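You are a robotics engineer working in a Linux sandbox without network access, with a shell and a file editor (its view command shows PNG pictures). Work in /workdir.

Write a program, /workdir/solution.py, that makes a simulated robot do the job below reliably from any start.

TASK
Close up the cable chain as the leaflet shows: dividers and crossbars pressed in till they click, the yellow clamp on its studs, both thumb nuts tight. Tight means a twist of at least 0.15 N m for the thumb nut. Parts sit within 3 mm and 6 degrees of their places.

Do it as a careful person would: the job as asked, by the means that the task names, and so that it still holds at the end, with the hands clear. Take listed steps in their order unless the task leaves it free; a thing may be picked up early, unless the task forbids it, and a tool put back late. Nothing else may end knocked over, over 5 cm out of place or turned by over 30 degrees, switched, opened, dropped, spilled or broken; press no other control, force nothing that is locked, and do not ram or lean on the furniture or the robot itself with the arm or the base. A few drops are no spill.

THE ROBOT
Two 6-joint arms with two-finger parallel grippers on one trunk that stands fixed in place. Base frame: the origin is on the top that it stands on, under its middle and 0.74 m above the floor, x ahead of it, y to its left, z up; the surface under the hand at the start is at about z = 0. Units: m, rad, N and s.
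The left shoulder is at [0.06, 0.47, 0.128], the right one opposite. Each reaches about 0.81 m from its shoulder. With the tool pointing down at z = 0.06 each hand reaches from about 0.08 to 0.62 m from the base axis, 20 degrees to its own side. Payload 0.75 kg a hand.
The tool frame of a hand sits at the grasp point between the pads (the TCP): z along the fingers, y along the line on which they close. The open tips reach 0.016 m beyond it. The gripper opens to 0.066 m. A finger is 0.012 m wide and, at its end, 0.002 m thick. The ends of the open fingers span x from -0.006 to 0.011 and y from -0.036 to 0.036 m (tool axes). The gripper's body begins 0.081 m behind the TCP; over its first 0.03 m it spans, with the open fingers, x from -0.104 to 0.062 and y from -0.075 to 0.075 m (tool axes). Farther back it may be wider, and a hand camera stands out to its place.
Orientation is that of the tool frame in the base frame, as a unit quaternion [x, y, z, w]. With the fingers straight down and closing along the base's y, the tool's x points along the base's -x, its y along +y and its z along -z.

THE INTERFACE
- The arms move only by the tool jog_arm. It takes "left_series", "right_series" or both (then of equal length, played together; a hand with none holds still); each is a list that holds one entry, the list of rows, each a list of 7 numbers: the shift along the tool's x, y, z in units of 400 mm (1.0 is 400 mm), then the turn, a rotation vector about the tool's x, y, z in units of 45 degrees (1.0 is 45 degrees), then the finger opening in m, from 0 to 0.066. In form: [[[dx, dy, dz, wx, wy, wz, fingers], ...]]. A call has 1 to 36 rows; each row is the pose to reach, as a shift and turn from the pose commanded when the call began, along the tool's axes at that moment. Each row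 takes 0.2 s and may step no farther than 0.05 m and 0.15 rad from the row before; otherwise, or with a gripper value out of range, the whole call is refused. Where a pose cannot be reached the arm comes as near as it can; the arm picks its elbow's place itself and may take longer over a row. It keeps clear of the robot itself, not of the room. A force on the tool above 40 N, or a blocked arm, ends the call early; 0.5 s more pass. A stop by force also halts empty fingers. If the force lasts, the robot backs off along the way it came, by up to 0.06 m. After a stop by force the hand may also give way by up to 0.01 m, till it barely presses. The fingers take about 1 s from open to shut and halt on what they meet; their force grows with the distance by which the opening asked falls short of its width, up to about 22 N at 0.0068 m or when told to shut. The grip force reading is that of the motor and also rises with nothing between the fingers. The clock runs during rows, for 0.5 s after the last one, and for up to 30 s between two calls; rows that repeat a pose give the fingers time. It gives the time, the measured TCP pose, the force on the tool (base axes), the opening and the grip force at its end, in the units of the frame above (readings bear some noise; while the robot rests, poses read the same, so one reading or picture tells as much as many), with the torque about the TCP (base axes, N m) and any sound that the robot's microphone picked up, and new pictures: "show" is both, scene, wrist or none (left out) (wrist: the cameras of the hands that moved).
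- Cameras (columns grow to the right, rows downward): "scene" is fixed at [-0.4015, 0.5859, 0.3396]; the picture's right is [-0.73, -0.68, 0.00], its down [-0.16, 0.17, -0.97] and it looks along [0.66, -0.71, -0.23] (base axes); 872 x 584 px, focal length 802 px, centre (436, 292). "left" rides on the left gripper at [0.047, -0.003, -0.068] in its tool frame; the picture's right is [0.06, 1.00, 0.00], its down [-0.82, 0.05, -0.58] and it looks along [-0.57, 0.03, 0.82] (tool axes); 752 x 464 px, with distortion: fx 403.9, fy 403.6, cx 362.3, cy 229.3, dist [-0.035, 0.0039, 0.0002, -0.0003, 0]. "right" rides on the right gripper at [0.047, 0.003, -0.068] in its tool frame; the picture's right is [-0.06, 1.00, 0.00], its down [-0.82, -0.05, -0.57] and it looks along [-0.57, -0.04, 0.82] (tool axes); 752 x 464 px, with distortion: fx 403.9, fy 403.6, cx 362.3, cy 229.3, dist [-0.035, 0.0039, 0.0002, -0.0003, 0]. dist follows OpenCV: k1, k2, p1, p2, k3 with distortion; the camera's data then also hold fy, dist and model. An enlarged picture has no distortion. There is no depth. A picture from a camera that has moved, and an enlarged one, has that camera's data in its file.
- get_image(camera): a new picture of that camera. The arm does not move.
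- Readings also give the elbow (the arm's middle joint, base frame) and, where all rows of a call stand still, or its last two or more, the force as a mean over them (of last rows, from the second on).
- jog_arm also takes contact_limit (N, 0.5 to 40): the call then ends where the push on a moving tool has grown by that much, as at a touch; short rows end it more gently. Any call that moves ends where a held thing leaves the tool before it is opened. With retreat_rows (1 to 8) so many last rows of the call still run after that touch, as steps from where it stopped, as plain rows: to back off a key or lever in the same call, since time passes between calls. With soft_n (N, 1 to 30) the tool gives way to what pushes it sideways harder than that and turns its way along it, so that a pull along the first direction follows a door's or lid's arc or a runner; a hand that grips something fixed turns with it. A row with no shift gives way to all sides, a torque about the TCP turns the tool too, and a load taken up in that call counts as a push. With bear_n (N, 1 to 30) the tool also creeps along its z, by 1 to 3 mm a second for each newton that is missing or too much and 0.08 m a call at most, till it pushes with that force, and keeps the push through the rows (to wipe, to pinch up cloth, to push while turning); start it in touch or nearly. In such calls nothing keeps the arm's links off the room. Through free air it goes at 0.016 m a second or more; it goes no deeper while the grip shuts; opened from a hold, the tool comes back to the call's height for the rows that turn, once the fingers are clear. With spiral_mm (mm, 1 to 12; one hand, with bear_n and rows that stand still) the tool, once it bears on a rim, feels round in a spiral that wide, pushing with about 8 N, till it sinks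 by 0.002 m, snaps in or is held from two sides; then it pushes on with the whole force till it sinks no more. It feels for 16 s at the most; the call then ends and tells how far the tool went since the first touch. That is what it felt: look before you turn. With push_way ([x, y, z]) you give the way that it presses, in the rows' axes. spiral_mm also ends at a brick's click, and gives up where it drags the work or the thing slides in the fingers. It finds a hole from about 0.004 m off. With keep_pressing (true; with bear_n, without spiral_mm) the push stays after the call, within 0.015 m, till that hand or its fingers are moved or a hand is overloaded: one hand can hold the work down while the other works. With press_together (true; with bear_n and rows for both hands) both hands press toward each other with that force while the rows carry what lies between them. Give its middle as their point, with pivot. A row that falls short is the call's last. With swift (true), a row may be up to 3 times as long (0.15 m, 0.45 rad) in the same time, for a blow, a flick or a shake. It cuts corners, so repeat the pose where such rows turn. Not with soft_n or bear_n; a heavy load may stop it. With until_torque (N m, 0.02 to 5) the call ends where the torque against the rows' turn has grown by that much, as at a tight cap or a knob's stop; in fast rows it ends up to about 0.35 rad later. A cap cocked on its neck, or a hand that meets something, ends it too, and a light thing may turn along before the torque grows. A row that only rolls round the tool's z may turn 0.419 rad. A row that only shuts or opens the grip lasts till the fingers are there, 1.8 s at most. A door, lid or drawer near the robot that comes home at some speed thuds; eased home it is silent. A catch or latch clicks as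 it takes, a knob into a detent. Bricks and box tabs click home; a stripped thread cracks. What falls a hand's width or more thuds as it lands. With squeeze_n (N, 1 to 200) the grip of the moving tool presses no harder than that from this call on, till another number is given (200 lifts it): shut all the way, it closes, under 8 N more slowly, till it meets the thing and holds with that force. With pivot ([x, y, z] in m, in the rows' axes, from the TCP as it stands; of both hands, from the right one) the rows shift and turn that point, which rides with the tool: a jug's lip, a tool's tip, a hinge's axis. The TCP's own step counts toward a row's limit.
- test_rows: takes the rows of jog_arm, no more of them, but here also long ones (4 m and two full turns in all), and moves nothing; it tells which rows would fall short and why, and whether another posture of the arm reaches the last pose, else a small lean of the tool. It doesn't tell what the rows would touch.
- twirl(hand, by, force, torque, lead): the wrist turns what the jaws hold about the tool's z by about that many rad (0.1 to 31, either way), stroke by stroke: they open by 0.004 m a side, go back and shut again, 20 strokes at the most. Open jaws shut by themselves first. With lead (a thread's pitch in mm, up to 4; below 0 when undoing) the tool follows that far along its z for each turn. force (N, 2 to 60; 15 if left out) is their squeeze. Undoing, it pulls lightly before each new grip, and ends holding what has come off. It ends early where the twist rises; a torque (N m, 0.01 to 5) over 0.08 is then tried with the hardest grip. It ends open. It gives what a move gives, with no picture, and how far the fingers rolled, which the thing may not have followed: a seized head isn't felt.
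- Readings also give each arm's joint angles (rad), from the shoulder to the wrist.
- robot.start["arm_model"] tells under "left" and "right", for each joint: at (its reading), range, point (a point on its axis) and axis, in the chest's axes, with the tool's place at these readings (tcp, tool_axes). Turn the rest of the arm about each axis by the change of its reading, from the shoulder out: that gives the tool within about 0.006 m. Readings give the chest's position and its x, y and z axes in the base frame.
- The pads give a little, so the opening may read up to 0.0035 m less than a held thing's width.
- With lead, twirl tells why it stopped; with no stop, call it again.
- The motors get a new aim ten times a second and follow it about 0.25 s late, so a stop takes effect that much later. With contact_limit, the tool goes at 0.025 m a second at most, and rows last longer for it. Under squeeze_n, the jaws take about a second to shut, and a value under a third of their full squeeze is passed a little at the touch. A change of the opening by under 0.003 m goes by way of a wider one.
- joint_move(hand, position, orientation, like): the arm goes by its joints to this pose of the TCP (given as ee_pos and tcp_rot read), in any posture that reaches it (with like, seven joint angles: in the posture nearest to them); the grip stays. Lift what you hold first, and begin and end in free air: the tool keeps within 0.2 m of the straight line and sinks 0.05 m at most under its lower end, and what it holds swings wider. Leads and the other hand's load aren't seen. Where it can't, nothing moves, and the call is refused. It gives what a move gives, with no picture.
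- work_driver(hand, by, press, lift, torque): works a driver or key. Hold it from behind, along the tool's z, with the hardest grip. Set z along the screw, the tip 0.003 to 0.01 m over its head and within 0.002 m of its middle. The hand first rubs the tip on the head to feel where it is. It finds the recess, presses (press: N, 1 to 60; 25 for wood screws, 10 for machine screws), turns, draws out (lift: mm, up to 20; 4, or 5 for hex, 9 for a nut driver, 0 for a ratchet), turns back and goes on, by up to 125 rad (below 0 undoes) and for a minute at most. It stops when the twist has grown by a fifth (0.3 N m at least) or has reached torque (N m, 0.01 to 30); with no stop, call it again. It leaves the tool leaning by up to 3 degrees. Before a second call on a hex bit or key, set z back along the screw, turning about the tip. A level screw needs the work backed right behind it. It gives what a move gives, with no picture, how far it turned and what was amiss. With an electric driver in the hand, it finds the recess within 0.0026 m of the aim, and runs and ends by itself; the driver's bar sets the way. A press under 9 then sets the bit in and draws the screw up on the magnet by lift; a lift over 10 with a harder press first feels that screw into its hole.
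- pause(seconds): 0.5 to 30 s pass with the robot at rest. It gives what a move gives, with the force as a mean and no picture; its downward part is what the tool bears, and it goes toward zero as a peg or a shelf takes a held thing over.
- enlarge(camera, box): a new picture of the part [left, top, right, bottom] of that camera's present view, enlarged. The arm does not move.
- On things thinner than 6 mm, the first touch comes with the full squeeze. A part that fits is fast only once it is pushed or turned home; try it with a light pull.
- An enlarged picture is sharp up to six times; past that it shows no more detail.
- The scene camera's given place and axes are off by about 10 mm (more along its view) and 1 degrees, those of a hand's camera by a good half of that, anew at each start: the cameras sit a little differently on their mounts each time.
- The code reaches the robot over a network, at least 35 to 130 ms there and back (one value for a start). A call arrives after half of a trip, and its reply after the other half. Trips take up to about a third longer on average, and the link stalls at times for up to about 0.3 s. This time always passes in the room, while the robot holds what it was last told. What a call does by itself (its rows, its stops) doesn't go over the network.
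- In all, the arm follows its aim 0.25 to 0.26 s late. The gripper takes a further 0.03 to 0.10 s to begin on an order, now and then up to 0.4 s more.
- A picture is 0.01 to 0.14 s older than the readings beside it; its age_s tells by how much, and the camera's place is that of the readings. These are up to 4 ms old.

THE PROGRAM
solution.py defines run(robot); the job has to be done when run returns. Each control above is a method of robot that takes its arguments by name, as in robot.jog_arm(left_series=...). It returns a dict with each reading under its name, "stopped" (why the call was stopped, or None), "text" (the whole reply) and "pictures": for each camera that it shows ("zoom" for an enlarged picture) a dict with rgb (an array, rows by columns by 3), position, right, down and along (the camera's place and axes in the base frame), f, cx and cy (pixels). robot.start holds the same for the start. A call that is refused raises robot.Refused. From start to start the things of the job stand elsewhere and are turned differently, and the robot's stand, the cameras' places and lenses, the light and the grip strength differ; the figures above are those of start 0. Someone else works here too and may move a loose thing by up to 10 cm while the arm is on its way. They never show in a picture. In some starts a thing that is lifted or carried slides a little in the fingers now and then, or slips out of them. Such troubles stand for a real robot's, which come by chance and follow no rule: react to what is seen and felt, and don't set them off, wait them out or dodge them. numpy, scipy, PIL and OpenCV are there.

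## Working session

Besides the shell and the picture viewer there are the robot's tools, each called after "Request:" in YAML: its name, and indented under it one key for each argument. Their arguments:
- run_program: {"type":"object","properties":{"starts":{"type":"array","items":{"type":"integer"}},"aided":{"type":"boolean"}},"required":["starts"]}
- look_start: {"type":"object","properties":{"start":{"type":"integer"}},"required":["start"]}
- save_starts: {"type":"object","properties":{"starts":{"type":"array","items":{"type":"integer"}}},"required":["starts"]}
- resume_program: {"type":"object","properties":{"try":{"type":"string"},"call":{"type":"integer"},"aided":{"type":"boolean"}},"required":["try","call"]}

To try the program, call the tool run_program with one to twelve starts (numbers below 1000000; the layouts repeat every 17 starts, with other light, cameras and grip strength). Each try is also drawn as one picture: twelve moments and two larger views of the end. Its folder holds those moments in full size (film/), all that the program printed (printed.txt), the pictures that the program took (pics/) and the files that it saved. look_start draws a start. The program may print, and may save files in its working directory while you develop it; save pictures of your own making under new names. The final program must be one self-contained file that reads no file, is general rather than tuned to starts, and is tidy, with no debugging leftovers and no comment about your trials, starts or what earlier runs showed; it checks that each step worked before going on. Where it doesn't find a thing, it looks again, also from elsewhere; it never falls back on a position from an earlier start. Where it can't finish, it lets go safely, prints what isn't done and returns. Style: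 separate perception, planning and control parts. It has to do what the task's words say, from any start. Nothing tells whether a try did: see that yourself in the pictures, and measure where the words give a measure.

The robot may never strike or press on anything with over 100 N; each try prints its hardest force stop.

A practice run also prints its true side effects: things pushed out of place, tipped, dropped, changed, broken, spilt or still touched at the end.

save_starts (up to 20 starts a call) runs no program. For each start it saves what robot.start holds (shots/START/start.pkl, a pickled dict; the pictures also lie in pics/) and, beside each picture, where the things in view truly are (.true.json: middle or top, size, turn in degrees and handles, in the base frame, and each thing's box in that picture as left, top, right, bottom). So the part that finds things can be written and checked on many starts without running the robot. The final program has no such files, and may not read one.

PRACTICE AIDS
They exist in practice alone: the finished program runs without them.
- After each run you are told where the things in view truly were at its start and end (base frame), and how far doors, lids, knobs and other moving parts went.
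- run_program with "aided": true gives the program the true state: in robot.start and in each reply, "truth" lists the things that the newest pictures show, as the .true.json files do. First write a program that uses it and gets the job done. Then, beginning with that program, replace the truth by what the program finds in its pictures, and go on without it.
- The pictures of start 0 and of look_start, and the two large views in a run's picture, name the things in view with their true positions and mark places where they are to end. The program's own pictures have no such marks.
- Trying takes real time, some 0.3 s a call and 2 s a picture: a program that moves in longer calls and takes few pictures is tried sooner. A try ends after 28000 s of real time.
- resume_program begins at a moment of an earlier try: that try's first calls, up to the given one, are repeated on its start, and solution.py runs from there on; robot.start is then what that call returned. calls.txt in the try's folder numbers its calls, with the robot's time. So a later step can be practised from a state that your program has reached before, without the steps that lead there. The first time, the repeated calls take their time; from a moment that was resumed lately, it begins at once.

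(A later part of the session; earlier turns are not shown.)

```bash
cd /workdir/dev && cat src/d_vision.py
```

```text
# ======================================================================================
# Perception: cameras, ray casting and fitting models to pictures
# ======================================================================================

PALETTE = np.log(np.array(list(COLOURS.values()), float) + 12)
LUMINANCE = np.ones(3) / 3
SHADOWLESS = np.eye(3) - 0.5 * LUMINANCE    # halves what lightness adds to a colour's logarithm


class Picture:
    """One picture with its lens and the pose that its camera is said to have."""

    def __init__(self, data):
        self.rgb = np.asarray(data['rgb']).astype(np.float32)
        self.height, self.width = self.rgb.shape[:2]
        self.focal = np.array([data['f'], data.get('fy', data['f'])], float)
        self.centre = np.array([data['cx'], data['cy']], float) - 0.5
        self.k1, self.k2, self.p1, self.p2, self.k3 = data.get('dist', np.zeros(5))
        axes = np.column_stack([data['right'], data['down'], data['along']])
        self.stated = pose(data['position'], Rotation.from_matrix(axes).as_rotvec())
        self.soft = cv2.GaussianBlur(self.rgb, (0, 0), 0.7)

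    def _distort(self, xy):
        x, y = xy[..., 0], xy[..., 1]
        r2 = np.minimum(x * x + y * y, 2.5)
        radial = 1 + r2 * (self.k1 + r2 * (self.k2 + r2 * self.k3))
        return np.stack([x * radial + 2 * self.p1 * x * y + self.p2 * (r2 + 2 * x * x),
                         y * radial + 2 * self.p2 * x * y + self.p1 * (r2 + 2 * y * y)], -1)

    def project(self, points):
        xy = points[..., :2] / np.maximum(points[..., 2:], 0.005)
        return self._distort(xy) * self.focal + self.centre

    def rays(self, pixels):
        """Directions with unit depth through the given pixels."""
        seen = (np.asarray(pixels, float) - self.centre) / self.focal
        xy = seen.copy()
        for _ in range(4):
            xy += seen - self._distort(xy)
        return np.concatenate([xy, np.ones_like(xy[..., :1])], -1)

    def holds(self, pixels, margin=0):
        return np.all((pixels >= margin)
                      & (pixels <= np.array([self.width, self.height]) - 1 - margin), -1)

    def colours(self, pixels, image=None):
        """Interpolated colours at an array (n, m, 2) of pixel positions."""
        return cv2.remap(self.soft if image is None else image, pixels.astype(np.float32), None,
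                         cv2.INTER_LINEAR, borderMode=cv2.BORDER_REPLICATE)


class Hits:
    """What rays meet first among things, given as pairs of model and pose in the camera frame.

    `ground` is a pose in the camera frame whose x-y plane is the table top.
    """

    def __init__(self, rays, things, ground):
        up = ground[:3, 2]
        slope = rays @ up
        self.depth = np.where(slope < -1e-3, ground[:3, 3] @ up / np.minimum(slope, -1e-3), 9.0)
        self.material = np.full(len(rays), MATERIAL['table'])
        self.normal = np.tile(up, (len(rays), 1))
        self.thing = np.full(len(rays), -1)
        self.solid = np.full(len(rays), -1)
        for index, (model, placed) in enumerate(things):
            self._cast(rays, index, model, placed)
        self.upward = self.normal @ up

    def _cast(self, rays, index, model, placed):
        eye = inverse(placed)[:3, 3]
        corners = carry(placed, model.corners)
        flat = corners[:, :2] / np.maximum(corners[:, 2:], 1e-4)
        lows = np.minimum.reduceat(flat, model.first_corner)
        highs = np.maximum.reduceat(flat, model.first_corner)
        farthest = np.maximum.reduceat(corners[:, 2], model.first_corner)
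        x, y = rays[:, 0].copy(), rays[:, 1].copy()
        local = rays @ placed[:3, :3]
        for k, solid in enumerate(model.solids):
            if farthest[k] < 0.005:
                continue
            near = np.flatnonzero((x >= lows[k, 0]) & (x <= highs[k, 0])
                                  & (y >= lows[k, 1]) & (y <= highs[k, 1]))
            if not len(near):
                continue
            slope = local[near] @ solid.normals.T
            slope[np.abs(slope) < 1e-12] = 1e-12
            reach = (solid.offsets - solid.normals @ eye) / slope
            entries = np.where(slope < 0, reach, -np.inf)
            entry = entries.max(1)
            hit = ((entry < np.where(slope > 0, reach, np.inf).min(1)) & (entry > 0)
                   & (entry < self.depth[near]))
            near = near[hit]
            self.depth[near] = entry[hit]
            self.material[near] = solid.material
            self.normal[near] = solid.normals[entries[hit].argmax(1)] @ placed[:3, :3].T
            self.thing[near], self.solid[near] = index, k

    def expected(self):
        """Logarithm of the colour to expect: faces are darker the less they face the ceiling."""
        return PALETTE[self.material] + 0.55 * (np.clip(self.upward, 0, 1)[:, None] - 1)


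class Outline:
    """Points on the visible edges of one thing, with the colours to expect on their two sides."""

    def __init__(self, picture, things, ground, which=0, spacing=5.0, clear=2.0):
        model, placed = things[which]
        edge, along = self._spread(picture, model, placed, spacing)
        direction = model.ends[edge, 1] - model.ends[edge, 0]
        points = model.ends[edge, 0] + along[:, None] * direction
        seen = carry(placed, points)
        pixels = picture.project(seen)
        tangent = unit(picture.project(carry(placed, points + 1e-4 * unit(direction))) - pixels)
        normals = tangent[:, ::-1] * [1, -1]
        offsets = np.array([-clear, -0.3, 0.3, clear])
        hits = Hits(picture.rays(pixels + offsets[:, None, None] * normals).reshape(-1, 3),
                    things, ground)
        material, depth = hits.material.reshape(4, -1), hits.depth.reshape(4, -1)
        colour = hits.expected().reshape(4, -1, 3)
        own = ((hits.thing.reshape(4, -1) == which)
               & (hits.solid.reshape(4, -1) == model.owner[edge]))
        keep = ((own[1] | own[2]) & (np.minimum(depth[1], depth[2]) > seen[:, 2] - 3 * MM)
                & (material[0] == material[1]) & (material[2] == material[3])
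                & (np.abs(colour[0] - colour[1]).max(1) < 0.25)
                & (np.abs(colour[2] - colour[3]).max(1) < 0.25)
                & (np.linalg.norm(colour[1] - colour[2], axis=1) > 0.25)
                & np.all(material != MATERIAL['unknown'], 0))
        for side in (1, 2):
            keep &= own[side] | (material[side] != MATERIAL['finger'])
        self.edge, self.along = edge[keep], along[keep]
        self.points, self.normals = points[keep], normals[keep]
        self.colours = colour[1:3, keep]
        self.crease = (own[1] & own[2])[keep]

    @staticmethod
    def _spread(picture, model, placed, spacing):
        """Edge numbers and fractions along them for points about `spacing` pixels apart."""
        eye = inverse(placed)[:3, 3]
        facing = np.einsum('esk,ek->es', model.side_normals, eye - model.ends[:, 0]) > 0
        edges = np.flatnonzero(np.where(model.sharp, facing.any(1), facing.sum(1) == 1))
        ends = carry(placed, model.ends[edges])
        length = np.linalg.norm(ends[:, 1] - ends[:, 0], axis=1)
        probes = np.maximum(3, length / (0.4 * MM)).astype(int)
        edge = np.repeat(np.arange(len(edges)), probes)
        first = np.cumsum(probes) - probes
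        along = (np.arange(len(edge)) - first[edge] + 0.5) / probes[edge]
        points = ends[edge, 0] + along[:, None] * (ends[edge, 1] - ends[edge, 0])
        pixels = picture.project(points)
        steps = np.r_[0, np.linalg.norm(np.diff(pixels, axis=0), axis=1)]
        steps[first] = steps[first + 1]
        usable = (points[:, 2] > 0.02) & picture.holds(pixels, 4)
        marks = np.floor(np.cumsum(steps * usable) / spacing)
        chosen = np.r_[False, np.diff(marks) > 0]
        return edges[edge[chosen]], along[chosen]

    def match(self, picture, placed, reach):
        """Look up to `reach` pixels across each edge for the colour step that it should make.

        Returns the pixels found and a weight for each, zero where no such step is seen.
        """
        pixels = picture.project(carry(placed, self.points))
        offsets = np.arange(-reach - 3, reach + 3.1, 0.5)
        line = pixels[:, None] + offsets[None, :, None] * self.normals[:, None]
        aside = 1.2 * (self.normals[:, ::-1] * [1, -1])[:, None]
        profile = (picture.colours(line - aside) + picture.colours(line)
                   + picture.colours(line + aside)) / 3
        logs = np.log(profile + 12)
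        before, after = logs[:, 2:-10], logs[:, 10:-2]
        cast = np.median(np.r_[logs[:, :len(offsets) // 2 - 3].mean(1) - self.colours[0],
                               logs[:, len(offsets) // 2 + 4:].mean(1) - self.colours[1]], axis=0)
        wanted = (self.colours[1] - self.colours[0]) @ SHADOWLESS
        step = np.einsum('ntk,nk->nt', (after - before) @ SHADOWLESS,
                         wanted / np.square(wanted).sum(1, keepdims=True))
        step[self.crease] = np.abs(step[self.crease])
        misfit = 0.0
        for seen, colour in ((before, self.colours[0]), (after, self.colours[1])):
            error = seen - (colour + cast)[:, None]
            light = error @ LUMINANCE
            misfit = misfit + (light / 0.7) ** 2 + ((error - light[..., None]) ** 2).sum(2) / 0.45 ** 2
        way = unit(profile[:, 10:-2] - profile[:, 2:-10])
        slope = np.einsum('ntk,ntk->nt', profile[:, 7:-5] - profile[:, 5:-7], way)
        peak = np.zeros_like(slope, bool)
        peak[:, 1:-1] = (slope[:, 1:-1] >= slope[:, :-2]) & (slope[:, 1:-1] > slope[:, 2:])
        distinct = np.linalg.norm(after - before, axis=2) > 0.15
        score = np.clip(step, 0, 1) * np.exp(-misfit / 2) * (peak & distinct & (slope > 2.0))
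        best = (score * np.exp(-0.3 * (offsets[6:-6] / reach) ** 2)).argmax(1)
        best = np.clip(best, 1, slope.shape[1] - 2)
        rows = np.arange(len(best))
        a, b, c = slope[rows, best - 1], slope[rows, best], slope[rows, best + 1]
        fine = np.clip(0.5 * (a - c) / np.minimum(a - 2 * b + c, -1e-6), -1, 1)
        found = pixels + (offsets[6:-6][best] + 0.5 * fine)[:, None] * self.normals
        weight = np.where(score[rows, best] > 0.06, np.clip(b / 12, 0.1, 1), 0.0)
        return found, weight * picture.holds(found, 2)


class Fit:
    """The pose of a thing, and how well a picture bears it out.

    `support` is the share of its outline that was found, with all directions counting alike.
    """

    def __init__(self, placed, support=0.0, count=0, doubt=np.eye(6)):
        self.placed, self.support, self.count, self.doubt = placed, support, count, doubt


def settle(picture, outline, placed, guess, slack, found, weight, scale):
    """Gauss-Newton steps that bring the outline onto the pixels found, robust to outliers."""
    prior = np.diag(1 / np.square(slack))
    for _ in range(4):
        seen = carry(placed, outline.points)
        error = np.einsum('nk,nk->n', picture.project(seen) - found, outline.normals)
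        across = outline.normals * picture.focal / seen[:, 2:]
        pull = np.c_[across, -(across * seen[:, :2]).sum(1) / seen[:, 2]] @ placed[:3, :3]
        jacobian = np.c_[pull, np.cross(outline.points, pull)]
        trust = weight / (1 + (error / scale) ** 2) ** 2 / max(1.0, scale) ** 2
        normal = jacobian.T @ (jacobian * trust[:, None]) + prior
        step = -np.linalg.solve(normal, jacobian.T @ (trust * error)
                                + prior @ twist_of(inverse(guess) @ placed))
        placed = placed @ pose(step[:3], step[3:])
    return placed, error, np.linalg.inv(normal)


def fit_edges(picture, model, guess, slack, others=(), ground=None, reaches=(12, 6, 3),
              start=None, spacing=5.0):
    """Fit a model's pose in the camera frame to the edges in a picture.

    `slack` tells how far (m and rad, in the model's axes) the pose may lie from `guess`.
    Without `ground` the table is the model's own x-y plane.
    """
    placed = guess if start is None else start
    for reach in reaches:
        outline = Outline(picture, [(model, placed), *others],
                          placed if ground is None else ground, spacing=spacing)
        if len(outline.points) < 8:
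            return Fit(guess)
        for narrowing in (0.6, 0.3):
            found, weight = outline.match(picture, placed, reach)
            placed, error, doubt = settle(picture, outline, placed, guess, slack, found, weight,
                                          max(0.8, reach * narrowing))
    agree = (weight > 0) & (np.abs(error) < 1.0)
    spread = np.linalg.inv(outline.normals.T @ outline.normals + 10 * np.eye(2))
    rarity = np.einsum('nk,nk->n', outline.normals @ spread, outline.normals)
    return Fit(placed, np.average(agree, weights=rarity), int(agree.sum()), doubt)
```

```bash
cd /workdir/dev && cat src/e_arm.py
```

```text
# ======================================================================================
# Control: kinematics, calibration and moves
# ======================================================================================

SIDES = ('left', 'right')
MOVING_JOINTS = [0, 1, 3, 4, 5, 6]
TRIM_JOINTS = [0, 4, 5]
DOWN = np.diag([-1.0, 1.0, -1.0, 1.0])
WIDE_OPEN = 0.066


class Kinematics:
    """An arm's chain of joints as the robot describes it."""

    def __init__(self, description, chest):
        self.rest, self.limits, points, axes = (np.array(description[key])[MOVING_JOINTS]
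                                                for key in ('at', 'range', 'point', 'axis'))
        self.points, self.axes = points + chest, unit(axes)
        self.skews = np.cross(np.eye(3), self.axes[:, None])
        tool = Rotation.from_matrix(np.array(description['tool_axes']).T)
        self.tool = pose(np.add(description['tcp'], chest), tool.as_rotvec())

    def forward(self, joints):
        """The tool's pose and its Jacobian in the base frame."""
        t, step, points, axes = np.eye(4), np.eye(4), np.zeros((6, 3)), np.zeros((6, 3))
        for k, (angle, skew) in enumerate(zip(joints - self.rest, self.skews)):
            points[k], axes[k] = carry(t, self.points[k]), t[:3, :3] @ self.axes[k]
            step[:3, :3] = np.eye(3) + np.sin(angle) * skew + (1 - np.cos(angle)) * skew @ skew
            step[:3, 3] = self.points[k] - step[:3, :3] @ self.points[k]
            t = t @ step
        t = t @ self.tool
        return t, np.vstack([np.cross(axes, t[:3, 3] - points).T, axes.T])

    def solve(self, target, joints):
        """The joint angles next to the given ones that come closest to the target."""
        joints = joints.copy()
        for _ in range(25):
            reached, jacobian = self.forward(joints)
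            miss = np.r_[target[:3, 3] - reached[:3, 3], rotvec_of(target @ inverse(reached))]
            if np.abs(miss).max() < 1e-5:
                break
            step = np.linalg.solve(jacobian.T @ jacobian + 1e-6 * np.eye(6), jacobian.T @ miss)
            joints += step / max(1.0, np.abs(step).max() / 0.5)
        return joints

    def rough_posture(self, target):
        """Joint angles with the elbow up from which to solve for a pose."""
        way = target[:3, 3] - self.points[0]
        rest_way = self.tool[:3, 3] - self.points[0]
        swing = wrap(np.arctan2(way[1], way[0]) - np.arctan2(rest_way[1], rest_way[0]), 2 * np.pi)
        joints = np.array([self.rest[0] + swing * self.axes[0, 2], 0.4, 1.2, 0.0, 1.5, 0.0])
        roll = rotvec_of(inverse(self.forward(joints)[0]) @ target)[2]
        joints[5] = roll * np.sign(self.axes[5] @ self.tool[:3, 2])
        return joints


class Calibration:
    """A Kalman filter for the station's true pose and for what each arm misreads.

    An arm's errors are six joint offsets, the give of shoulder and elbow under their load, and
    a small displacement of the hand on the wrist.
    """

    ARM_DOUBT = np.r_[[0.035] * 6, 0.015, 0.015, [1.2 * MM] * 3, [0.006] * 3]
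    STATION_DOUBT = np.array([0.03, 0.03, 0.002, 0.003, 0.003, 0.1])
    DRIFT = np.r_[[0.001] * 6, 0, 0, [0.3 * MM] * 3, [0.0005] * 3]
    SLOT = {'left': slice(6, 20), 'right': slice(20, 34)}

    def __init__(self, kinematics):
        self.kinematics = kinematics
        self.state = np.zeros(34)
        self.doubt = np.diag(np.r_[self.STATION_DOUBT, self.ARM_DOUBT, self.ARM_DOUBT] ** 2)
        self.first_guess = np.eye(4)
        self.last_joints = {}

    @property
    def station(self):
        return self.first_guess @ pose(self.state[:3], self.state[3:6])

    def hand(self, side, joints):
        """Where the hand truly is at these joint readings, and how that depends on the state."""
        errors, arm = self.state[self.SLOT[side]], self.kinematics[side]
        load = -arm.forward(joints)[1][2, 1:3]
        tool, jacobian = arm.forward(joints + errors[:6] + np.r_[0, errors[6:8] * load, 0, 0, 0])
        change = np.zeros((6, len(self.state)))
        change[:, self.SLOT[side]] = np.c_[jacobian, jacobian[:, 1:3] * load,
                                           np.kron(np.eye(2), tool[:3, :3])]
        return tool @ pose(errors[8:11], errors[11:]), change

    def joints(self, side, hand, near):
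        """The joint readings at which the hand truly has this pose."""
        arm, joints = self.kinematics[side], near
        for _ in range(3):
            error = inverse(self.hand(side, joints)[0]) @ arm.forward(joints)[0]
            joints = arm.solve(hand @ error, joints)
        return joints

    def _expect(self, side, joints):
        """The station's pose in the hand's frame, and how that changes with the state."""
        hand, change = self.hand(side, joints)
        station = self.station
        at_station = change[:3] + np.cross(change[3:].T, (station - hand)[:3, 3]).T
        change = -np.vstack([station[:3, :3].T @ at_station, station[:3, :3].T @ change[3:]])
        change[:, :6] = np.eye(6)
        return inverse(hand) @ station, change

    def learn(self, side, joints, seen, doubt):
        """Take in the station's pose as seen from the hand, with that sighting's covariance."""
        travel = np.abs(joints - self.last_joints.get(side, joints)).max()
        self.last_joints[side] = joints
        slot = self.SLOT[side]
        self.doubt[slot, slot] += np.diag(self.DRIFT ** 2) * min(0.1 + 2 * travel, 1.0)
        before = self.state.copy()
        for _ in range(3):
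            expected, change = self._expect(side, joints)
            miss = twist_of(inverse(expected) @ seen) + change @ (self.state - before)
            gain = self.doubt @ change.T @ np.linalg.inv(change @ self.doubt @ change.T + doubt)
            self.state = before + gain @ miss
        self.doubt = self.doubt - gain @ change @ self.doubt


class Arm:
    """One arm's readings and moves. Its poses are true poses of the hand in the station's frame.

    Friction holds each joint until its command lies beyond a band around a neutral value.
    `neutral` is a running estimate of that value, and `command` one of the last command.
    """

    NEUTRAL = np.array([0.0, -0.006, 0.0, 0.0, -0.003, 0.0])
    BAND = np.array([0.0022, 0.022, 0.008, 0.0015, 0.0035, 0.003])
    MOST_LAG = np.array([0.012, 0.045, 0.03, 0.025, 0.025, 0.025])
    STIFFNESS = np.array([270.0, 225.0])

    def __init__(self, robot, side, calibration):
        self.robot, self.side, self.calibration = robot, side, calibration
        self.kinematics = calibration.kinematics[side]
        self.opening = WIDE_OPEN
        self.neutral = self.NEUTRAL.copy()
        self.clicks = 0
        self.read(robot.start)
        self.command = self.joints.copy()

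    def read(self, reply):
        """Take over a reply; the joints are blended from the rounded pose and angles in it."""
        self.reply = reply
        angles = np.array(reply[self.side + '_joint angles'])[MOVING_JOINTS]
        tool, jacobian = self.kinematics.forward(angles)
        read = Rotation.from_quat(reply[self.side + '_tcp_rot']).as_rotvec()
        miss = np.r_[reply[self.side + '_ee_pos'] - tool[:3, 3],
                     rotvec_of(pose(rotvec=read) @ inverse(tool))]
        weighted = jacobian.T * [100, 100, 100, 1, 1, 1]
        self.joints = angles + np.linalg.solve(weighted @ jacobian + np.eye(6), weighted @ miss)
        self.gap = reply[self.side + '_finger_gap']
        self.twist = -np.dot(reply[self.side + '_moment'], tool[:3, 2])
        self.clicks += 'snap' in reply['text']

    def hand_at(self, joints):
        return inverse(self.calibration.station) @ self.calibration.hand(self.side, joints)[0]

    @property
    def hand(self):
        return self.hand_at(self.joints)

    @property
    def fingertips(self):
        return carry(self.hand, FINGERTIP)

    @property
    def shoulder(self):
        return carry(inverse(self.calibration.station), self.kinematics.points[1])

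    @property
    def lag(self):
        return self.command - self.joints

    def posture(self, hand):
        """The joint readings at which the hand has this pose, or None if it is out of reach."""
        hand = self.calibration.station @ hand
        joints = self.calibration.joints(self.side, hand, self.kinematics.rough_posture(hand))
        distance, angle = apart(self.calibration.hand(self.side, joints)[0], hand)
        limits = self.kinematics.limits
        inside = np.all((joints > limits[:, 0] + 0.08) & (joints < limits[:, 1] - 0.08))
        return joints if inside and distance < MM and angle < 0.5 else None

    def lead_for(self, way, share=1.0):
        """The lead that moves each joint the given way, or that rests it where that is zero."""
        return self.neutral + share * self.BAND * np.sign(way)

    def _rows(self, commands):
        """The commands with more put in between wherever a step is too long for one row."""
        rows, before = [], self.command
        for command in commands:
            distance, angle = apart(*(self.kinematics.forward(c)[0] for c in (before, command)))
            only_rolls = np.abs(command - before)[:5].max() < 1e-9
            count = 1 + int(max(distance / 0.049, angle / (23.5 if only_rolls else 8.4)))
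            rows += list(np.linspace(before, command, count + 1)[1:])
            before = command
        return rows

    def play(self, commands, **options):
        """Run through joint commands, one a row. Tells whether they ran to their end."""
        commands = self._rows(commands)
        for first in range(0, len(commands), 36):
            part = commands[first:first + 36]
            back = inverse(self.kinematics.forward(self.command)[0])
            twists = [twist_of(back @ self.kinematics.forward(c)[0]) for c in part]
            rows = [[*(t[:3] / 0.4).tolist(), *(t[3:] / (np.pi / 4)).tolist(), float(self.opening)]
                    for t in twists]
            try:
                self.read(self.robot.jog_arm(**{self.side + '_series': [rows]}, **options))
            except self.robot.Refused as refusal:
                raise Mishap(f'{self.side} arm refused a move: {refusal}') from refusal
            self.command = self.joints.copy() if self.reply['stopped'] else part[-1]
            if self.reply['stopped']:
                return False
        return True

    def must_play(self, commands):
        if not self.play(commands):
            raise Mishap(f'{self.side} arm stopped: {self.reply["stopped"]}')

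    def line(self, start, end, step):
        """Joint commands that lead the tool in a straight line, starting and ending gently."""
        a, b = self.kinematics.forward(start)[0], self.kinematics.forward(end)[0]
        length = np.linalg.norm(b[:3, 3] - a[:3, 3])
        sweep = np.abs(end - start)
        rolling = max(sweep[3], abs(end[5] - start[5] - (end[0] - start[0])), sweep[5] - sweep[0])
        count = int(np.ceil(1.25 * max(length / step, apart(a, b)[1] / 7.5, rolling / 0.14, 0.1)))
        commands = []
        for share in np.arange(1, count + 1) / count:
            share = 0.5 * share + 0.5 * share * share * (3 - 2 * share)
            joints = start + share * (end - start)
            target = self.kinematics.forward(joints)[0]
            target[:3, 3] = a[:3, 3] + share * (b[:3, 3] - a[:3, 3])
            commands.append(self.kinematics.solve(target, joints))
        return commands

    def move(self, *hands, step=0.045):
        """Go through free air in straight lines, and learn the joints' neutral values from it."""
        commands, joints, command, before = [], self.joints, self.command, self.hand
        for hand in hands:
            distance, angle = apart(before, hand)
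            goal = (self.calibration.joints(self.side, self.calibration.station @ hand, joints)
                    if distance < 0.03 and angle < 10 else self.posture(hand))
            if goal is None:
                raise Mishap(f'{self.side} arm cannot reach its goal')
            way = np.where(np.abs(goal - joints) > 0.001, goal - joints, 0.0)
            commands += self.line(command, goal + self.lead_for(way), step)
            joints, command, before = goal, commands[-1], hand
        self.must_play(commands + [command])
        way *= (np.abs(way) > 0.006) | (len(hands) == 1)
        self.command = self.joints + np.clip(self.lag, -self.MOST_LAG, self.MOST_LAG)
        if apart(self.hand, hands[-1])[0] > 0.02:
            raise Mishap(f'{self.side} arm fell short of its goal')
        self.neutral += 0.5 * (self.lag - self.lead_for(way)) * (way != 0)

    def grip(self, opening):
        self.opening = opening
        self.must_play([self.command])

    def relax(self):
        """Stop pushing, wherever the hand is."""
        self.must_play([self.joints + self.neutral])

    def landing(self, held, goal, radius):
        """How far from a goal a held frame would land if the shoulder alone lowered it.

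        The third number is the turn about the vertical as an arc of the given radius. Also gives
        how the three change with the waist and with the wrist's pitch and roll.
        """
        hand, goal = self.calibration.station @ self.hand, self.calibration.station @ goal
        jacobian = self.kinematics.forward(self.joints)[1]
        rates = jacobian[:3] + np.cross(jacobian[3:].T, hand[:3, :3] @ held[:3, 3]).T
        fall = np.c_[np.eye(2), -rates[:2, 1] / rates[2, 1]]
        miss = np.r_[fall @ (hand @ held - goal)[:3, 3], rotvec_of(hand @ held @ inverse(goal))[2]]
        scale = np.array([1, 1, radius])
        return miss * scale, np.vstack([fall @ rates, jacobian[5]])[:, TRIM_JOINTS] * scale[:, None]

    def aim(self, held, goal, radius, tolerance=0.5 * MM, tries=10):
        """Trim waist and wrist until the held frame would land on the goal.

        The robot overlooks tiny changes of its command, so each trim comes with a nudge to the
        shoulder that stays within that joint's friction.
        """
        for attempt in range(tries):
            miss, rates = self.landing(held, goal, radius)
            if np.abs(miss).max() < tolerance * (1 + 0.06 * attempt):
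                return
            trim = -np.linalg.solve(rates, miss)
            way = np.zeros(6)
            way[TRIM_JOINTS] = trim * (np.abs(trim) * np.linalg.norm(rates, axis=0) > 0.7 * tolerance)
            command = self.joints + 0.9 * way + self.lead_for(way, 0.7)
            self.must_play([command - 0.008 * np.eye(6)[1], command])
            self.neutral += 0.25 * (self.lag - self.lead_for(way, 0.7)) * (way != 0)

    def sink(self, depth, force=0.0):
        """Lower the hand by the shoulder alone, and press with a force where it is held up."""
        levers = -self.kinematics.forward(self.joints)[1][2]
        way = np.eye(6)[1] * max(depth, 0.3 * MM) / levers[1]
        start = self.joints + self.lead_for(way)
        way[1:3] += force * levers[1:3] / self.STIFFNESS
        self.must_play([start + way / 2, start + way])

    def roll(self, angle, pace=0.4, **options):
        """Turn the hand about its own axis, by `pace` rad a row. Tells whether it went all the way."""
        count = max(1, int(np.ceil(abs(angle) / pace)))
        end = self.command + np.eye(6)[5] * angle
        return self.play(np.linspace(self.command, end, count + 1)[1:], **options)
```

```bash
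cd /workdir/dev && cat src/f_find.py src/g_bench.py
```

```text
# ======================================================================================
# Perception: the hand cameras, and finding things by their colours
# ======================================================================================

# A colour's warmth, greenness and lightness, taken from its logarithm and counted from the
# table's, hardly depend on light and camera. A tone is a range for each of the three.
TONE_AXES = np.array([[1, 0, -1], [-0.5, 1, -0.5], LUMINANCE]).T
TONES = {
    'table': ((-0.12, 0.1), (-0.05, 0.08), (-0.7, 0.4)),
    'grey': ((-0.05, 0.12), (-0.22, -0.06), (0.05, 1.0)),
    'dark': ((-0.06, 0.14), (-0.22, -0.06), (-1.6, -0.12)),
    'yellow': ((0.45, 3.0), (0.07, 1.0), (-0.9, 1.0)),
    'orange': ((0.65, 3.0), (-0.33, 0.05), (-1.0, 0.3)),
    'red': ((0.6, 3.0), (-1.5, -0.35), (-1.4, 0.3)),
    'green': ((-1.0, -0.15), (0.2, 1.0), (-1.0, 0.4)),
    'blue': ((-2.0, -0.45), (-0.4, 0.05), (-1.2, 0.3)),
}

# A chart is a view of the table from straight above, with rows along x and columns along y.
CELL = 2.5 * MM
CHART = np.stack(np.meshgrid(np.arange(-0.5, 0.7, CELL), np.arange(-0.7, 0.7, CELL),
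                             indexing='ij'), -1)


def has_tone(colours, tone, margin=0.0):
    low, high = np.transpose(TONES[tone])
    return cv2.inRange(colours, low - margin, high + margin) > 0


class Pattern:
    """How a thing looks from above: rectangles (mm) that should or should not have a tone.

    Each patch is a tone, a weight and its rectangles. A perfect match scores 1.
    """

    def __init__(self, height, yaws, patches):
        self.height, self.yaws, self.patches = height * MM, yaws, patches
        self.tones = {tone for tone, _, _ in patches}
        farthest = max(np.hypot(*np.abs(area).max(1)) for _, _, areas in patches for area in areas)
        self.radius = int(np.ceil(farthest * MM / CELL))

    def stencils(self, yaw):
        steps = np.arange(-self.radius, self.radius + 1) * CELL / MM
        x, y = np.moveaxis(np.stack(np.meshgrid(steps, steps, indexing='ij'), -1)
                           @ turn(z=yaw)[:2, :2], -1, 0)
        stencils = {tone: np.zeros(x.shape, np.float32) for tone in self.tones}
        for tone, weight, areas in self.patches:
            inside = np.any([(x >= xs[0]) & (x <= xs[1]) & (y >= ys[0]) & (y <= ys[1])
                             for xs, ys in areas], 0)
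            stencils[tone] += weight * inside / inside.sum()
        return stencils

    def search(self, charts, least, most=8):
        """Scores and poses on the table of the best matches in charts of each tone."""
        rows, columns = np.nonzero(np.any([chart != 0 for chart in charts.values()], 0))
        if not len(rows):
            return []
        window = np.s_[rows.min():rows.max() + 1, columns.min():columns.max() + 1]
        scores = np.array([sum(cv2.filter2D(charts[tone][window], -1, stencil,
                                            borderType=cv2.BORDER_CONSTANT)
                               for tone, stencil in self.stencils(yaw).items())
                           for yaw in self.yaws])
        best, places, matches = scores.max(0), CHART[window], []
        while best.max() > least and len(matches) < most:
            cell = np.unravel_index(best.argmax(), best.shape)
            placed = shift(*places[cell]) @ turn(z=self.yaws[scores[:, cell[0], cell[1]].argmax()])
            matches.append((best[cell], placed))
            offsets = np.abs((places - places[cell]) @ placed[:2, :2])
            best[np.all(offsets < (0.018, self.radius * CELL), -1)] = -1
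        return matches


def blob_pattern(tone, width, length, height, yaws):
    """The pattern of a plain rectangle that stands out from what is around it."""
    x, y = width / 2, length / 2
    rim = [((s * (x + 9) - 3, s * (x + 9) + 3), (-y, y)) for s in (-1, 1)]
    ends = [((-x, x), (s * (y + 9) - 4, s * (y + 9) + 4)) for s in (-1, 1)]
    return Pattern(height, yaws, [(tone, 0.65, [((2 - x, x - 2), (2 - y, y - 2))]),
                                  (tone, -0.25, rim), (tone, -0.1, ends)])


HOSES = (('blue', -34), ('green', 0), ('red', 34))
STATION_PATTERN = Pattern(20, range(-30, 31, 2), [
    *((tone, 0.2, [(around(x, 12), (-250, 200))]) for tone, x in HOSES),
    *((tone, -0.07, [(around(x, 12), y) for y in ((-310, -255), (205, 260))]) for tone, x in HOSES),
    ('yellow', 0.19, [(around(x, 12), y) for _, x in HOSES for y in ((-272, -252), (202, 222))])])
LEAFLET_PATTERN = Pattern(0, range(-20, 21, 2), [
    ('table', 0.35, [((-20, -2), (-210, 210))]), ('table', -0.45, [((2, 40), (-208, 208))]),
    ('table', 0.2, [((0, 60), y) for y in ((-240, -213), (213, 240))])])


class Eye:
    """A hand's camera. `mount` is the hand's pose in the camera frame."""

    def __init__(self, arm):
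        self.arm = arm
        stated = Picture(arm.robot.start['pictures'][arm.side]).stated
        self.mount = inverse(stated) @ arm.kinematics.forward(arm.joints)[0]

    def shoot(self):
        side = self.arm.side
        return View(self, Picture(self.arm.robot.get_image(camera=side)['pictures'][side]))

    def find_mount(self, views):
        """Measure the mount by the outline of the fingers. Tells whether they were recognised."""
        offsets = np.vstack([np.zeros(3), np.eye(3), -np.eye(3)]) * 7 * MM
        best = max((fit_edges(view.picture, fingers_model(view.gap), self.mount,
                              [8 * MM] * 3 + [0.006] * 3, reaches=(30, 12, 5, 3), spacing=3,
                              ground=self.mount @ shift(z=0.2) @ turn(x=180),
                              start=shift(*offset) @ self.mount)
                    for view in views for offset in offsets), key=lambda fit: fit.count)
        if best.support > 0.5:
            self.mount = best.placed
        return best.support > 0.5


class View:
    """A hand camera's picture. Its poses are in the station's frame as that is known by now.

    `known` is a list of the things known to be there, as pairs of model and pose.
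    """

    def __init__(self, eye, picture):
        self.eye, self.picture = eye, picture
        self.joints, self.gap = eye.arm.joints, eye.arm.gap

    @property
    def hand(self):
        return self.eye.arm.hand_at(self.joints)

    @property
    def ground(self):
        """The station's pose in the camera frame."""
        return self.eye.mount @ inverse(self.hand)

    def before_camera(self, known):
        ground = self.ground
        return ([(fingers_model(self.gap), self.eye.mount)]
                + [(model, ground @ placed) for model, placed in known])

    def fit(self, model, guess, slack, known, start=None, **options):
        """Fit a model to the picture, beginning at `start` or else at the guess."""
        ground = self.ground
        fit = fit_edges(self.picture, model, ground @ guess, slack, self.before_camera(known),
                        None if model is STATION else ground,
                        start=None if start is None else ground @ start, **options)
        return Fit(inverse(ground) @ fit.placed, fit.support, fit.count, fit.doubt)


class Tones:
    """The tones seen in a view, beside those to be expected from what is known."""

    STEP = 2.0

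    def __init__(self, view, known):
        picture, self.ground = view.picture, view.ground
        shape = (int(picture.height / self.STEP), int(picture.width / self.STEP))
        self.lens = np.eye(3)
        self.lens[:2] = np.c_[np.diag(picture.focal), picture.centre] / self.STEP
        rays = np.stack([*np.indices(shape)[::-1], np.ones(shape)], -1) @ np.linalg.inv(self.lens).T
        hits = Hits(rays.reshape(-1, 3), view.before_camera(known), self.ground)
        descent = rays @ self.ground[:3, 2]
        self.heights = inverse(self.ground)[2, 3] + descent * hits.depth.reshape(shape)
        blind = (((hits.thing == 0) | (hits.material == MATERIAL['unknown'])).reshape(shape)
                 | (descent > -0.42 * np.linalg.norm(rays, axis=-1)))
        self.clear = cv2.dilate(blind.astype(np.uint8), np.ones((5, 5))) == 0
        seen = np.log(picture.colours(picture.project(rays)) + 12) @ TONE_AXES
        bare = seen[self.clear & (hits.thing == -1).reshape(shape)]
        table = PALETTE[MATERIAL['table']] @ TONE_AXES
        self.expected = (hits.expected() @ TONE_AXES - table).reshape(seen.shape)
        for spread in ((0.25, 0.08, 0.9), (0.08, 0.04, 0.4)):
            alike = bare[np.all(np.abs(bare - table) < spread, 1)]
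            table = np.median(alike, 0) if len(alike) > 50 else table
        self.seen = seen - table

    def chart(self, tone, height):
        """Where a tone shows at a height: 1 if nothing known explains it, -1 where it is plainly
        absent, and 0 where that cannot be told."""
        shown = has_tone(self.seen, tone)
        explained = has_tone(self.expected, tone, 0.06) & (self.heights > 0.5 * MM)
        votes = self.clear * (1.0 * (shown & ~explained) - (~shown & (self.heights < 0.012)))
        cells = np.array([[0, CELL, CHART[0, 0, 0]], [CELL, 0, CHART[0, 0, 1]],
                          [0, 0, height], [0, 0, 1]])
        return cv2.warpPerspective(votes.astype(np.float32), self.lens @ self.ground[:3] @ cells,
                                   CHART.shape[1::-1], flags=cv2.INTER_LINEAR | cv2.WARP_INVERSE_MAP)

    def charts(self, pattern, raised=0.0):
        return {tone: self.chart(tone, pattern.height + raised) for tone in pattern.tones}


# ======================================================================================
# Perception: what lies where on the bench
# ======================================================================================

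class Kind:
    """A kind of loose part. Sizes are given in mm, angles in degrees.

    `width` is what the fingers span and `rest` how high its middle lies on the table. It looks
    the same after a turn by `symmetry`. Each of the `holds` is a place for the fingertips in its
    frame with the hand's heading, the best one first. Lowered onto its seat, it first touches
    at the height `touch`, has gone in at `engaged`, and has to fit `radius` from its middle.
    `slack` tells how far from where it was last seen it is looked for.
    """

    def __init__(self, name, model, pattern, width, rest, symmetry, holds, touch, engaged, radius,
                 slack):
        self.name, self.model, self.pattern = name, model, pattern
        self.symmetry, self.holds = symmetry, holds
        self.width, self.rest, self.radius = width * MM, rest * MM, radius * MM
        self.touch, self.engaged = touch * MM, engaged * MM
        self.slack = np.r_[np.multiply(slack[:3], MM), np.radians(slack[3:])]

    def alike(self, a, b, distance, angle):
        """Whether two poses of such a part differ by less than a distance and an angle."""
        between = inverse(a) @ b
        yaw = wrap(heading(between), self.symmetry) * (self.symmetry > 90)
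        tilt = np.degrees(np.arccos(np.clip(between[2, 2], -1, 1)))
        return np.linalg.norm(between[:3, 3]) < distance and np.hypot(yaw, tilt) < angle


DIVIDERS = Kind('divider', DIVIDER, None, width=4, rest=22, symmetry=180, holds=[(0, 0, 2, 0)],
                touch=7, engaged=4, radius=7, slack=(3, 3, 2, 3, 3, 5))
CROSSBARS = Kind('crossbar', CROSSBAR, blob_pattern('grey', 22, 110, 11, range(-90, 90, 10)),
                 width=21.8, rest=4, symmetry=180, holds=[(0, y, -2, -90) for y in (24, 6, 36)],
                 touch=7.8, engaged=3, radius=53, slack=(10, 10, 6, 6, 6, 10))
CLAMPS = Kind('clamp', CLAMP, blob_pattern('yellow', 24, 144, 15, range(-90, 90, 10)),
              width=24, rest=9, symmetry=180, holds=[(0, y, -3, 90) for y in (-28, -8, -44)],
              touch=32, engaged=28.5, radius=58, slack=(10, 10, 3, 2, 2, 10))
NUTS = Kind('thumb nut', NUT, blob_pattern('dark', 23, 23, 12, [0]),
            width=23.3, rest=8, symmetry=15, holds=[(-2.5, 0, z, 15) for z in (-2, 2)],
            touch=14, engaged=10.5, radius=3, slack=(10, 10, 3, 3, 3, 30))

# Where the parts belong, in the order of the leaflet's steps.
SEATS = {
    DIVIDERS: [shift(x * MM, y * MM, 0.023) @ turn(z=90) for x, y in SLOTS],
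    CROSSBARS: [shift(0, y * MM, 0.050) @ turn(z=90) for y in OPEN_LINKS],
    CLAMPS: [shift(0, STUDS[0][1] * MM, 0.025) @ turn(z=90)],
    NUTS: [shift(x * MM, y * MM, 0.042) for x, y in STUDS],
}
RACK_SEATS = [shift(RACK_X * MM, y * MM, 0.026) for y in RACK_PLACES]


class Part:
    """A part with its pose, and the hand's poses at which it could not be taken."""

    def __init__(self, kind, placed):
        self.kind, self.placed = kind, placed
        self.failed_holds = []


class Bench:
    """What is known about the things on the bench, in the station's frame."""

    def __init__(self, calibration):
        self.calibration = calibration
        self.loose, self.fitted = [], []
        self.leaflet = None
        self.last_lost = {}

    def of(self, kind):
        return [part for part in self.loose if part.kind is kind]

    def known(self, without=()):
        """All known things as pairs of model and pose."""
        things = [(STATION, np.eye(4)), (ROBOT, inverse(self.calibration.station))]
        things += [(LEAFLET, self.leaflet)] if self.leaflet is not None else []
        return things + [(part.kind.model, part.placed) for part in self.loose + self.fitted
                         if part not in without]

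    def missing(self, kind):
        return len(SEATS[kind]) - sum(part.kind is kind for part in self.loose + self.fitted)

    def within_reach(self, point):
        point = carry(self.calibration.station, point)
        return any(np.linalg.norm(point - arm.points[1]) < 0.7
                   for arm in self.calibration.kinematics.values())

    def _fit_station(self, view, others, start=None, reaches=(12, 5, 3)):
        return view.fit(STATION, np.eye(4), [0.05] * 3 + [0.15] * 3, self.known()[1:] + others,
                        start, reaches=reaches)

    def _learn(self, view, fit):
        trusted = fit.support > 0.55 and fit.count > 120
        if trusted:
            self.calibration.learn(view.eye.arm.side, view.joints,
                                   inverse(view.hand) @ fit.placed, 4 * fit.doubt)
        return trusted

    def sight(self, view, others=()):
        """Improve the calibration with a view of the station. Tells whether it was recognised."""
        return any(self._learn(view, self._fit_station(view, list(others), reaches=reaches))
                   for reaches in ((12, 5, 3), (30, 16, 8, 4, 3)))

    def find_station(self, views):
        """Find the station in the views of one hand that is not calibrated yet."""
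        matches = [(score, placed, view) for view in views for score, placed
                   in STATION_PATTERN.search(Tones(view, []).charts(STATION_PATTERN), 0.12, 1)]
        matches.sort(key=lambda match: -match[0])
        fits = [(self._fit_station(view, [], placed @ shift(y=slip * MM), (24, 12, 6, 3)), view)
                for _, placed, view in matches[:2] for slip in (0, -PITCH, PITCH)]
        if not fits:
            return False
        fit, best = max(fits, key=lambda pair: pair[0].support ** 2 * pair[0].count)
        if not self.calibration.last_joints:
            level = shift(*fit.placed[:2, 3]) @ turn(z=heading(fit.placed))
            self.calibration.first_guess, fit.placed = level, inverse(level) @ fit.placed
        if not self._learn(best, fit):
            return False
        for _, _, view in matches:
            if view is not best:
                self.sight(view)
        return True

    def find_leaflet(self, views):
        """The leaflet stands behind the chain, where the bare table is seen to end."""
        charts = np.array([Tones(view, self.known()).chart('table', 0) for view in views])
        bare = np.where(charts.max(0) > 0.5, 1, charts.min(0))
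        bare[(CHART[..., 0] < 0.065) | (CHART[..., 0] > 0.25)] = 0
        for _, placed in LEAFLET_PATTERN.search({'table': bare}, 0.3, 1):
            self.leaflet = placed

    def fit(self, view, part, starts=(np.eye(4),), reaches=(10, 5, 3), slack=None):
        """The best fit of a part about where it is thought to be, or None if it is not there.

        `starts` are changes of its pose to begin from, tried until one fits well.
        """
        fits = []
        for start in starts:
            fits.append(view.fit(part.kind.model, part.placed @ start,
                                 part.kind.slack if slack is None else slack, self.known([part]),
                                 reaches=reaches, spacing=2.5))
            if fits[-1].support > 0.8 and fits[-1].count > 60:
                break
        fits = [fit for fit in fits if fit.support > 0.5 and fit.count > 15]
        return max(fits, key=lambda fit: fit.support * fit.count, default=None)

    def find_again(self, view, part, reaches):
        """Bring a part's pose up to date. If it is not there any more, look for it in the view."""
        fit = self.fit(view, part, reaches=reaches)
        if fit is None:
            self.loose.remove(part)
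            self.last_lost[part.kind] = part.placed[:3, 3]
            self.discover([view], [part.kind])
            raise Mishap(f'a {part.kind.name} is not where it was')
        part.placed = fit.placed

    def _admit(self, kind, placed, views):
        """Add a part if one of the views bears it out and it is not known already."""
        fits = [fit for view in views if (fit := self.fit(view, Part(kind, placed)))]
        if fits:
            placed = min(fits, key=lambda fit: np.trace(fit.doubt[:3, :3]) / fit.support ** 4).placed
            if all(part.kind is not kind or apart(part.placed, placed)[0] > 0.018
                   for part in self.loose + self.fitted):
                self.loose.append(Part(kind, placed))

    def find_dividers(self, views):
        """Add the dividers that stand in the rack."""
        for placed in RACK_SEATS:
            self._admit(DIVIDERS, placed, views)

    def discover(self, views, kinds, levels=(0.0,)):
        """Add new parts that the views show lying on the table or at other levels."""
        tones = [Tones(view, self.known()) for view in views]
        for kind, level in itertools.product(kinds, levels):
            if kind.pattern is None:
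                continue
            charts = np.array([each.chart(*kind.pattern.tones, kind.pattern.height + level)
                               for each in tones])
            merged = dict.fromkeys(kind.pattern.tones, np.clip(charts.sum(0), -1, 1))
            for _, placed in kind.pattern.search(merged, 0.55):
                if not self.within_reach(placed[:3, 3]):
                    continue
                near = np.linalg.norm(CHART - placed[:2, 3], axis=-1) < kind.radius + 0.01
                shown = np.maximum(charts[:, near], 0).sum(1)
                self._admit(kind, shift(z=kind.rest + level) @ placed,
                            [views[k] for k in np.argsort(-shown)[:3] if shown[k] > 0])
```

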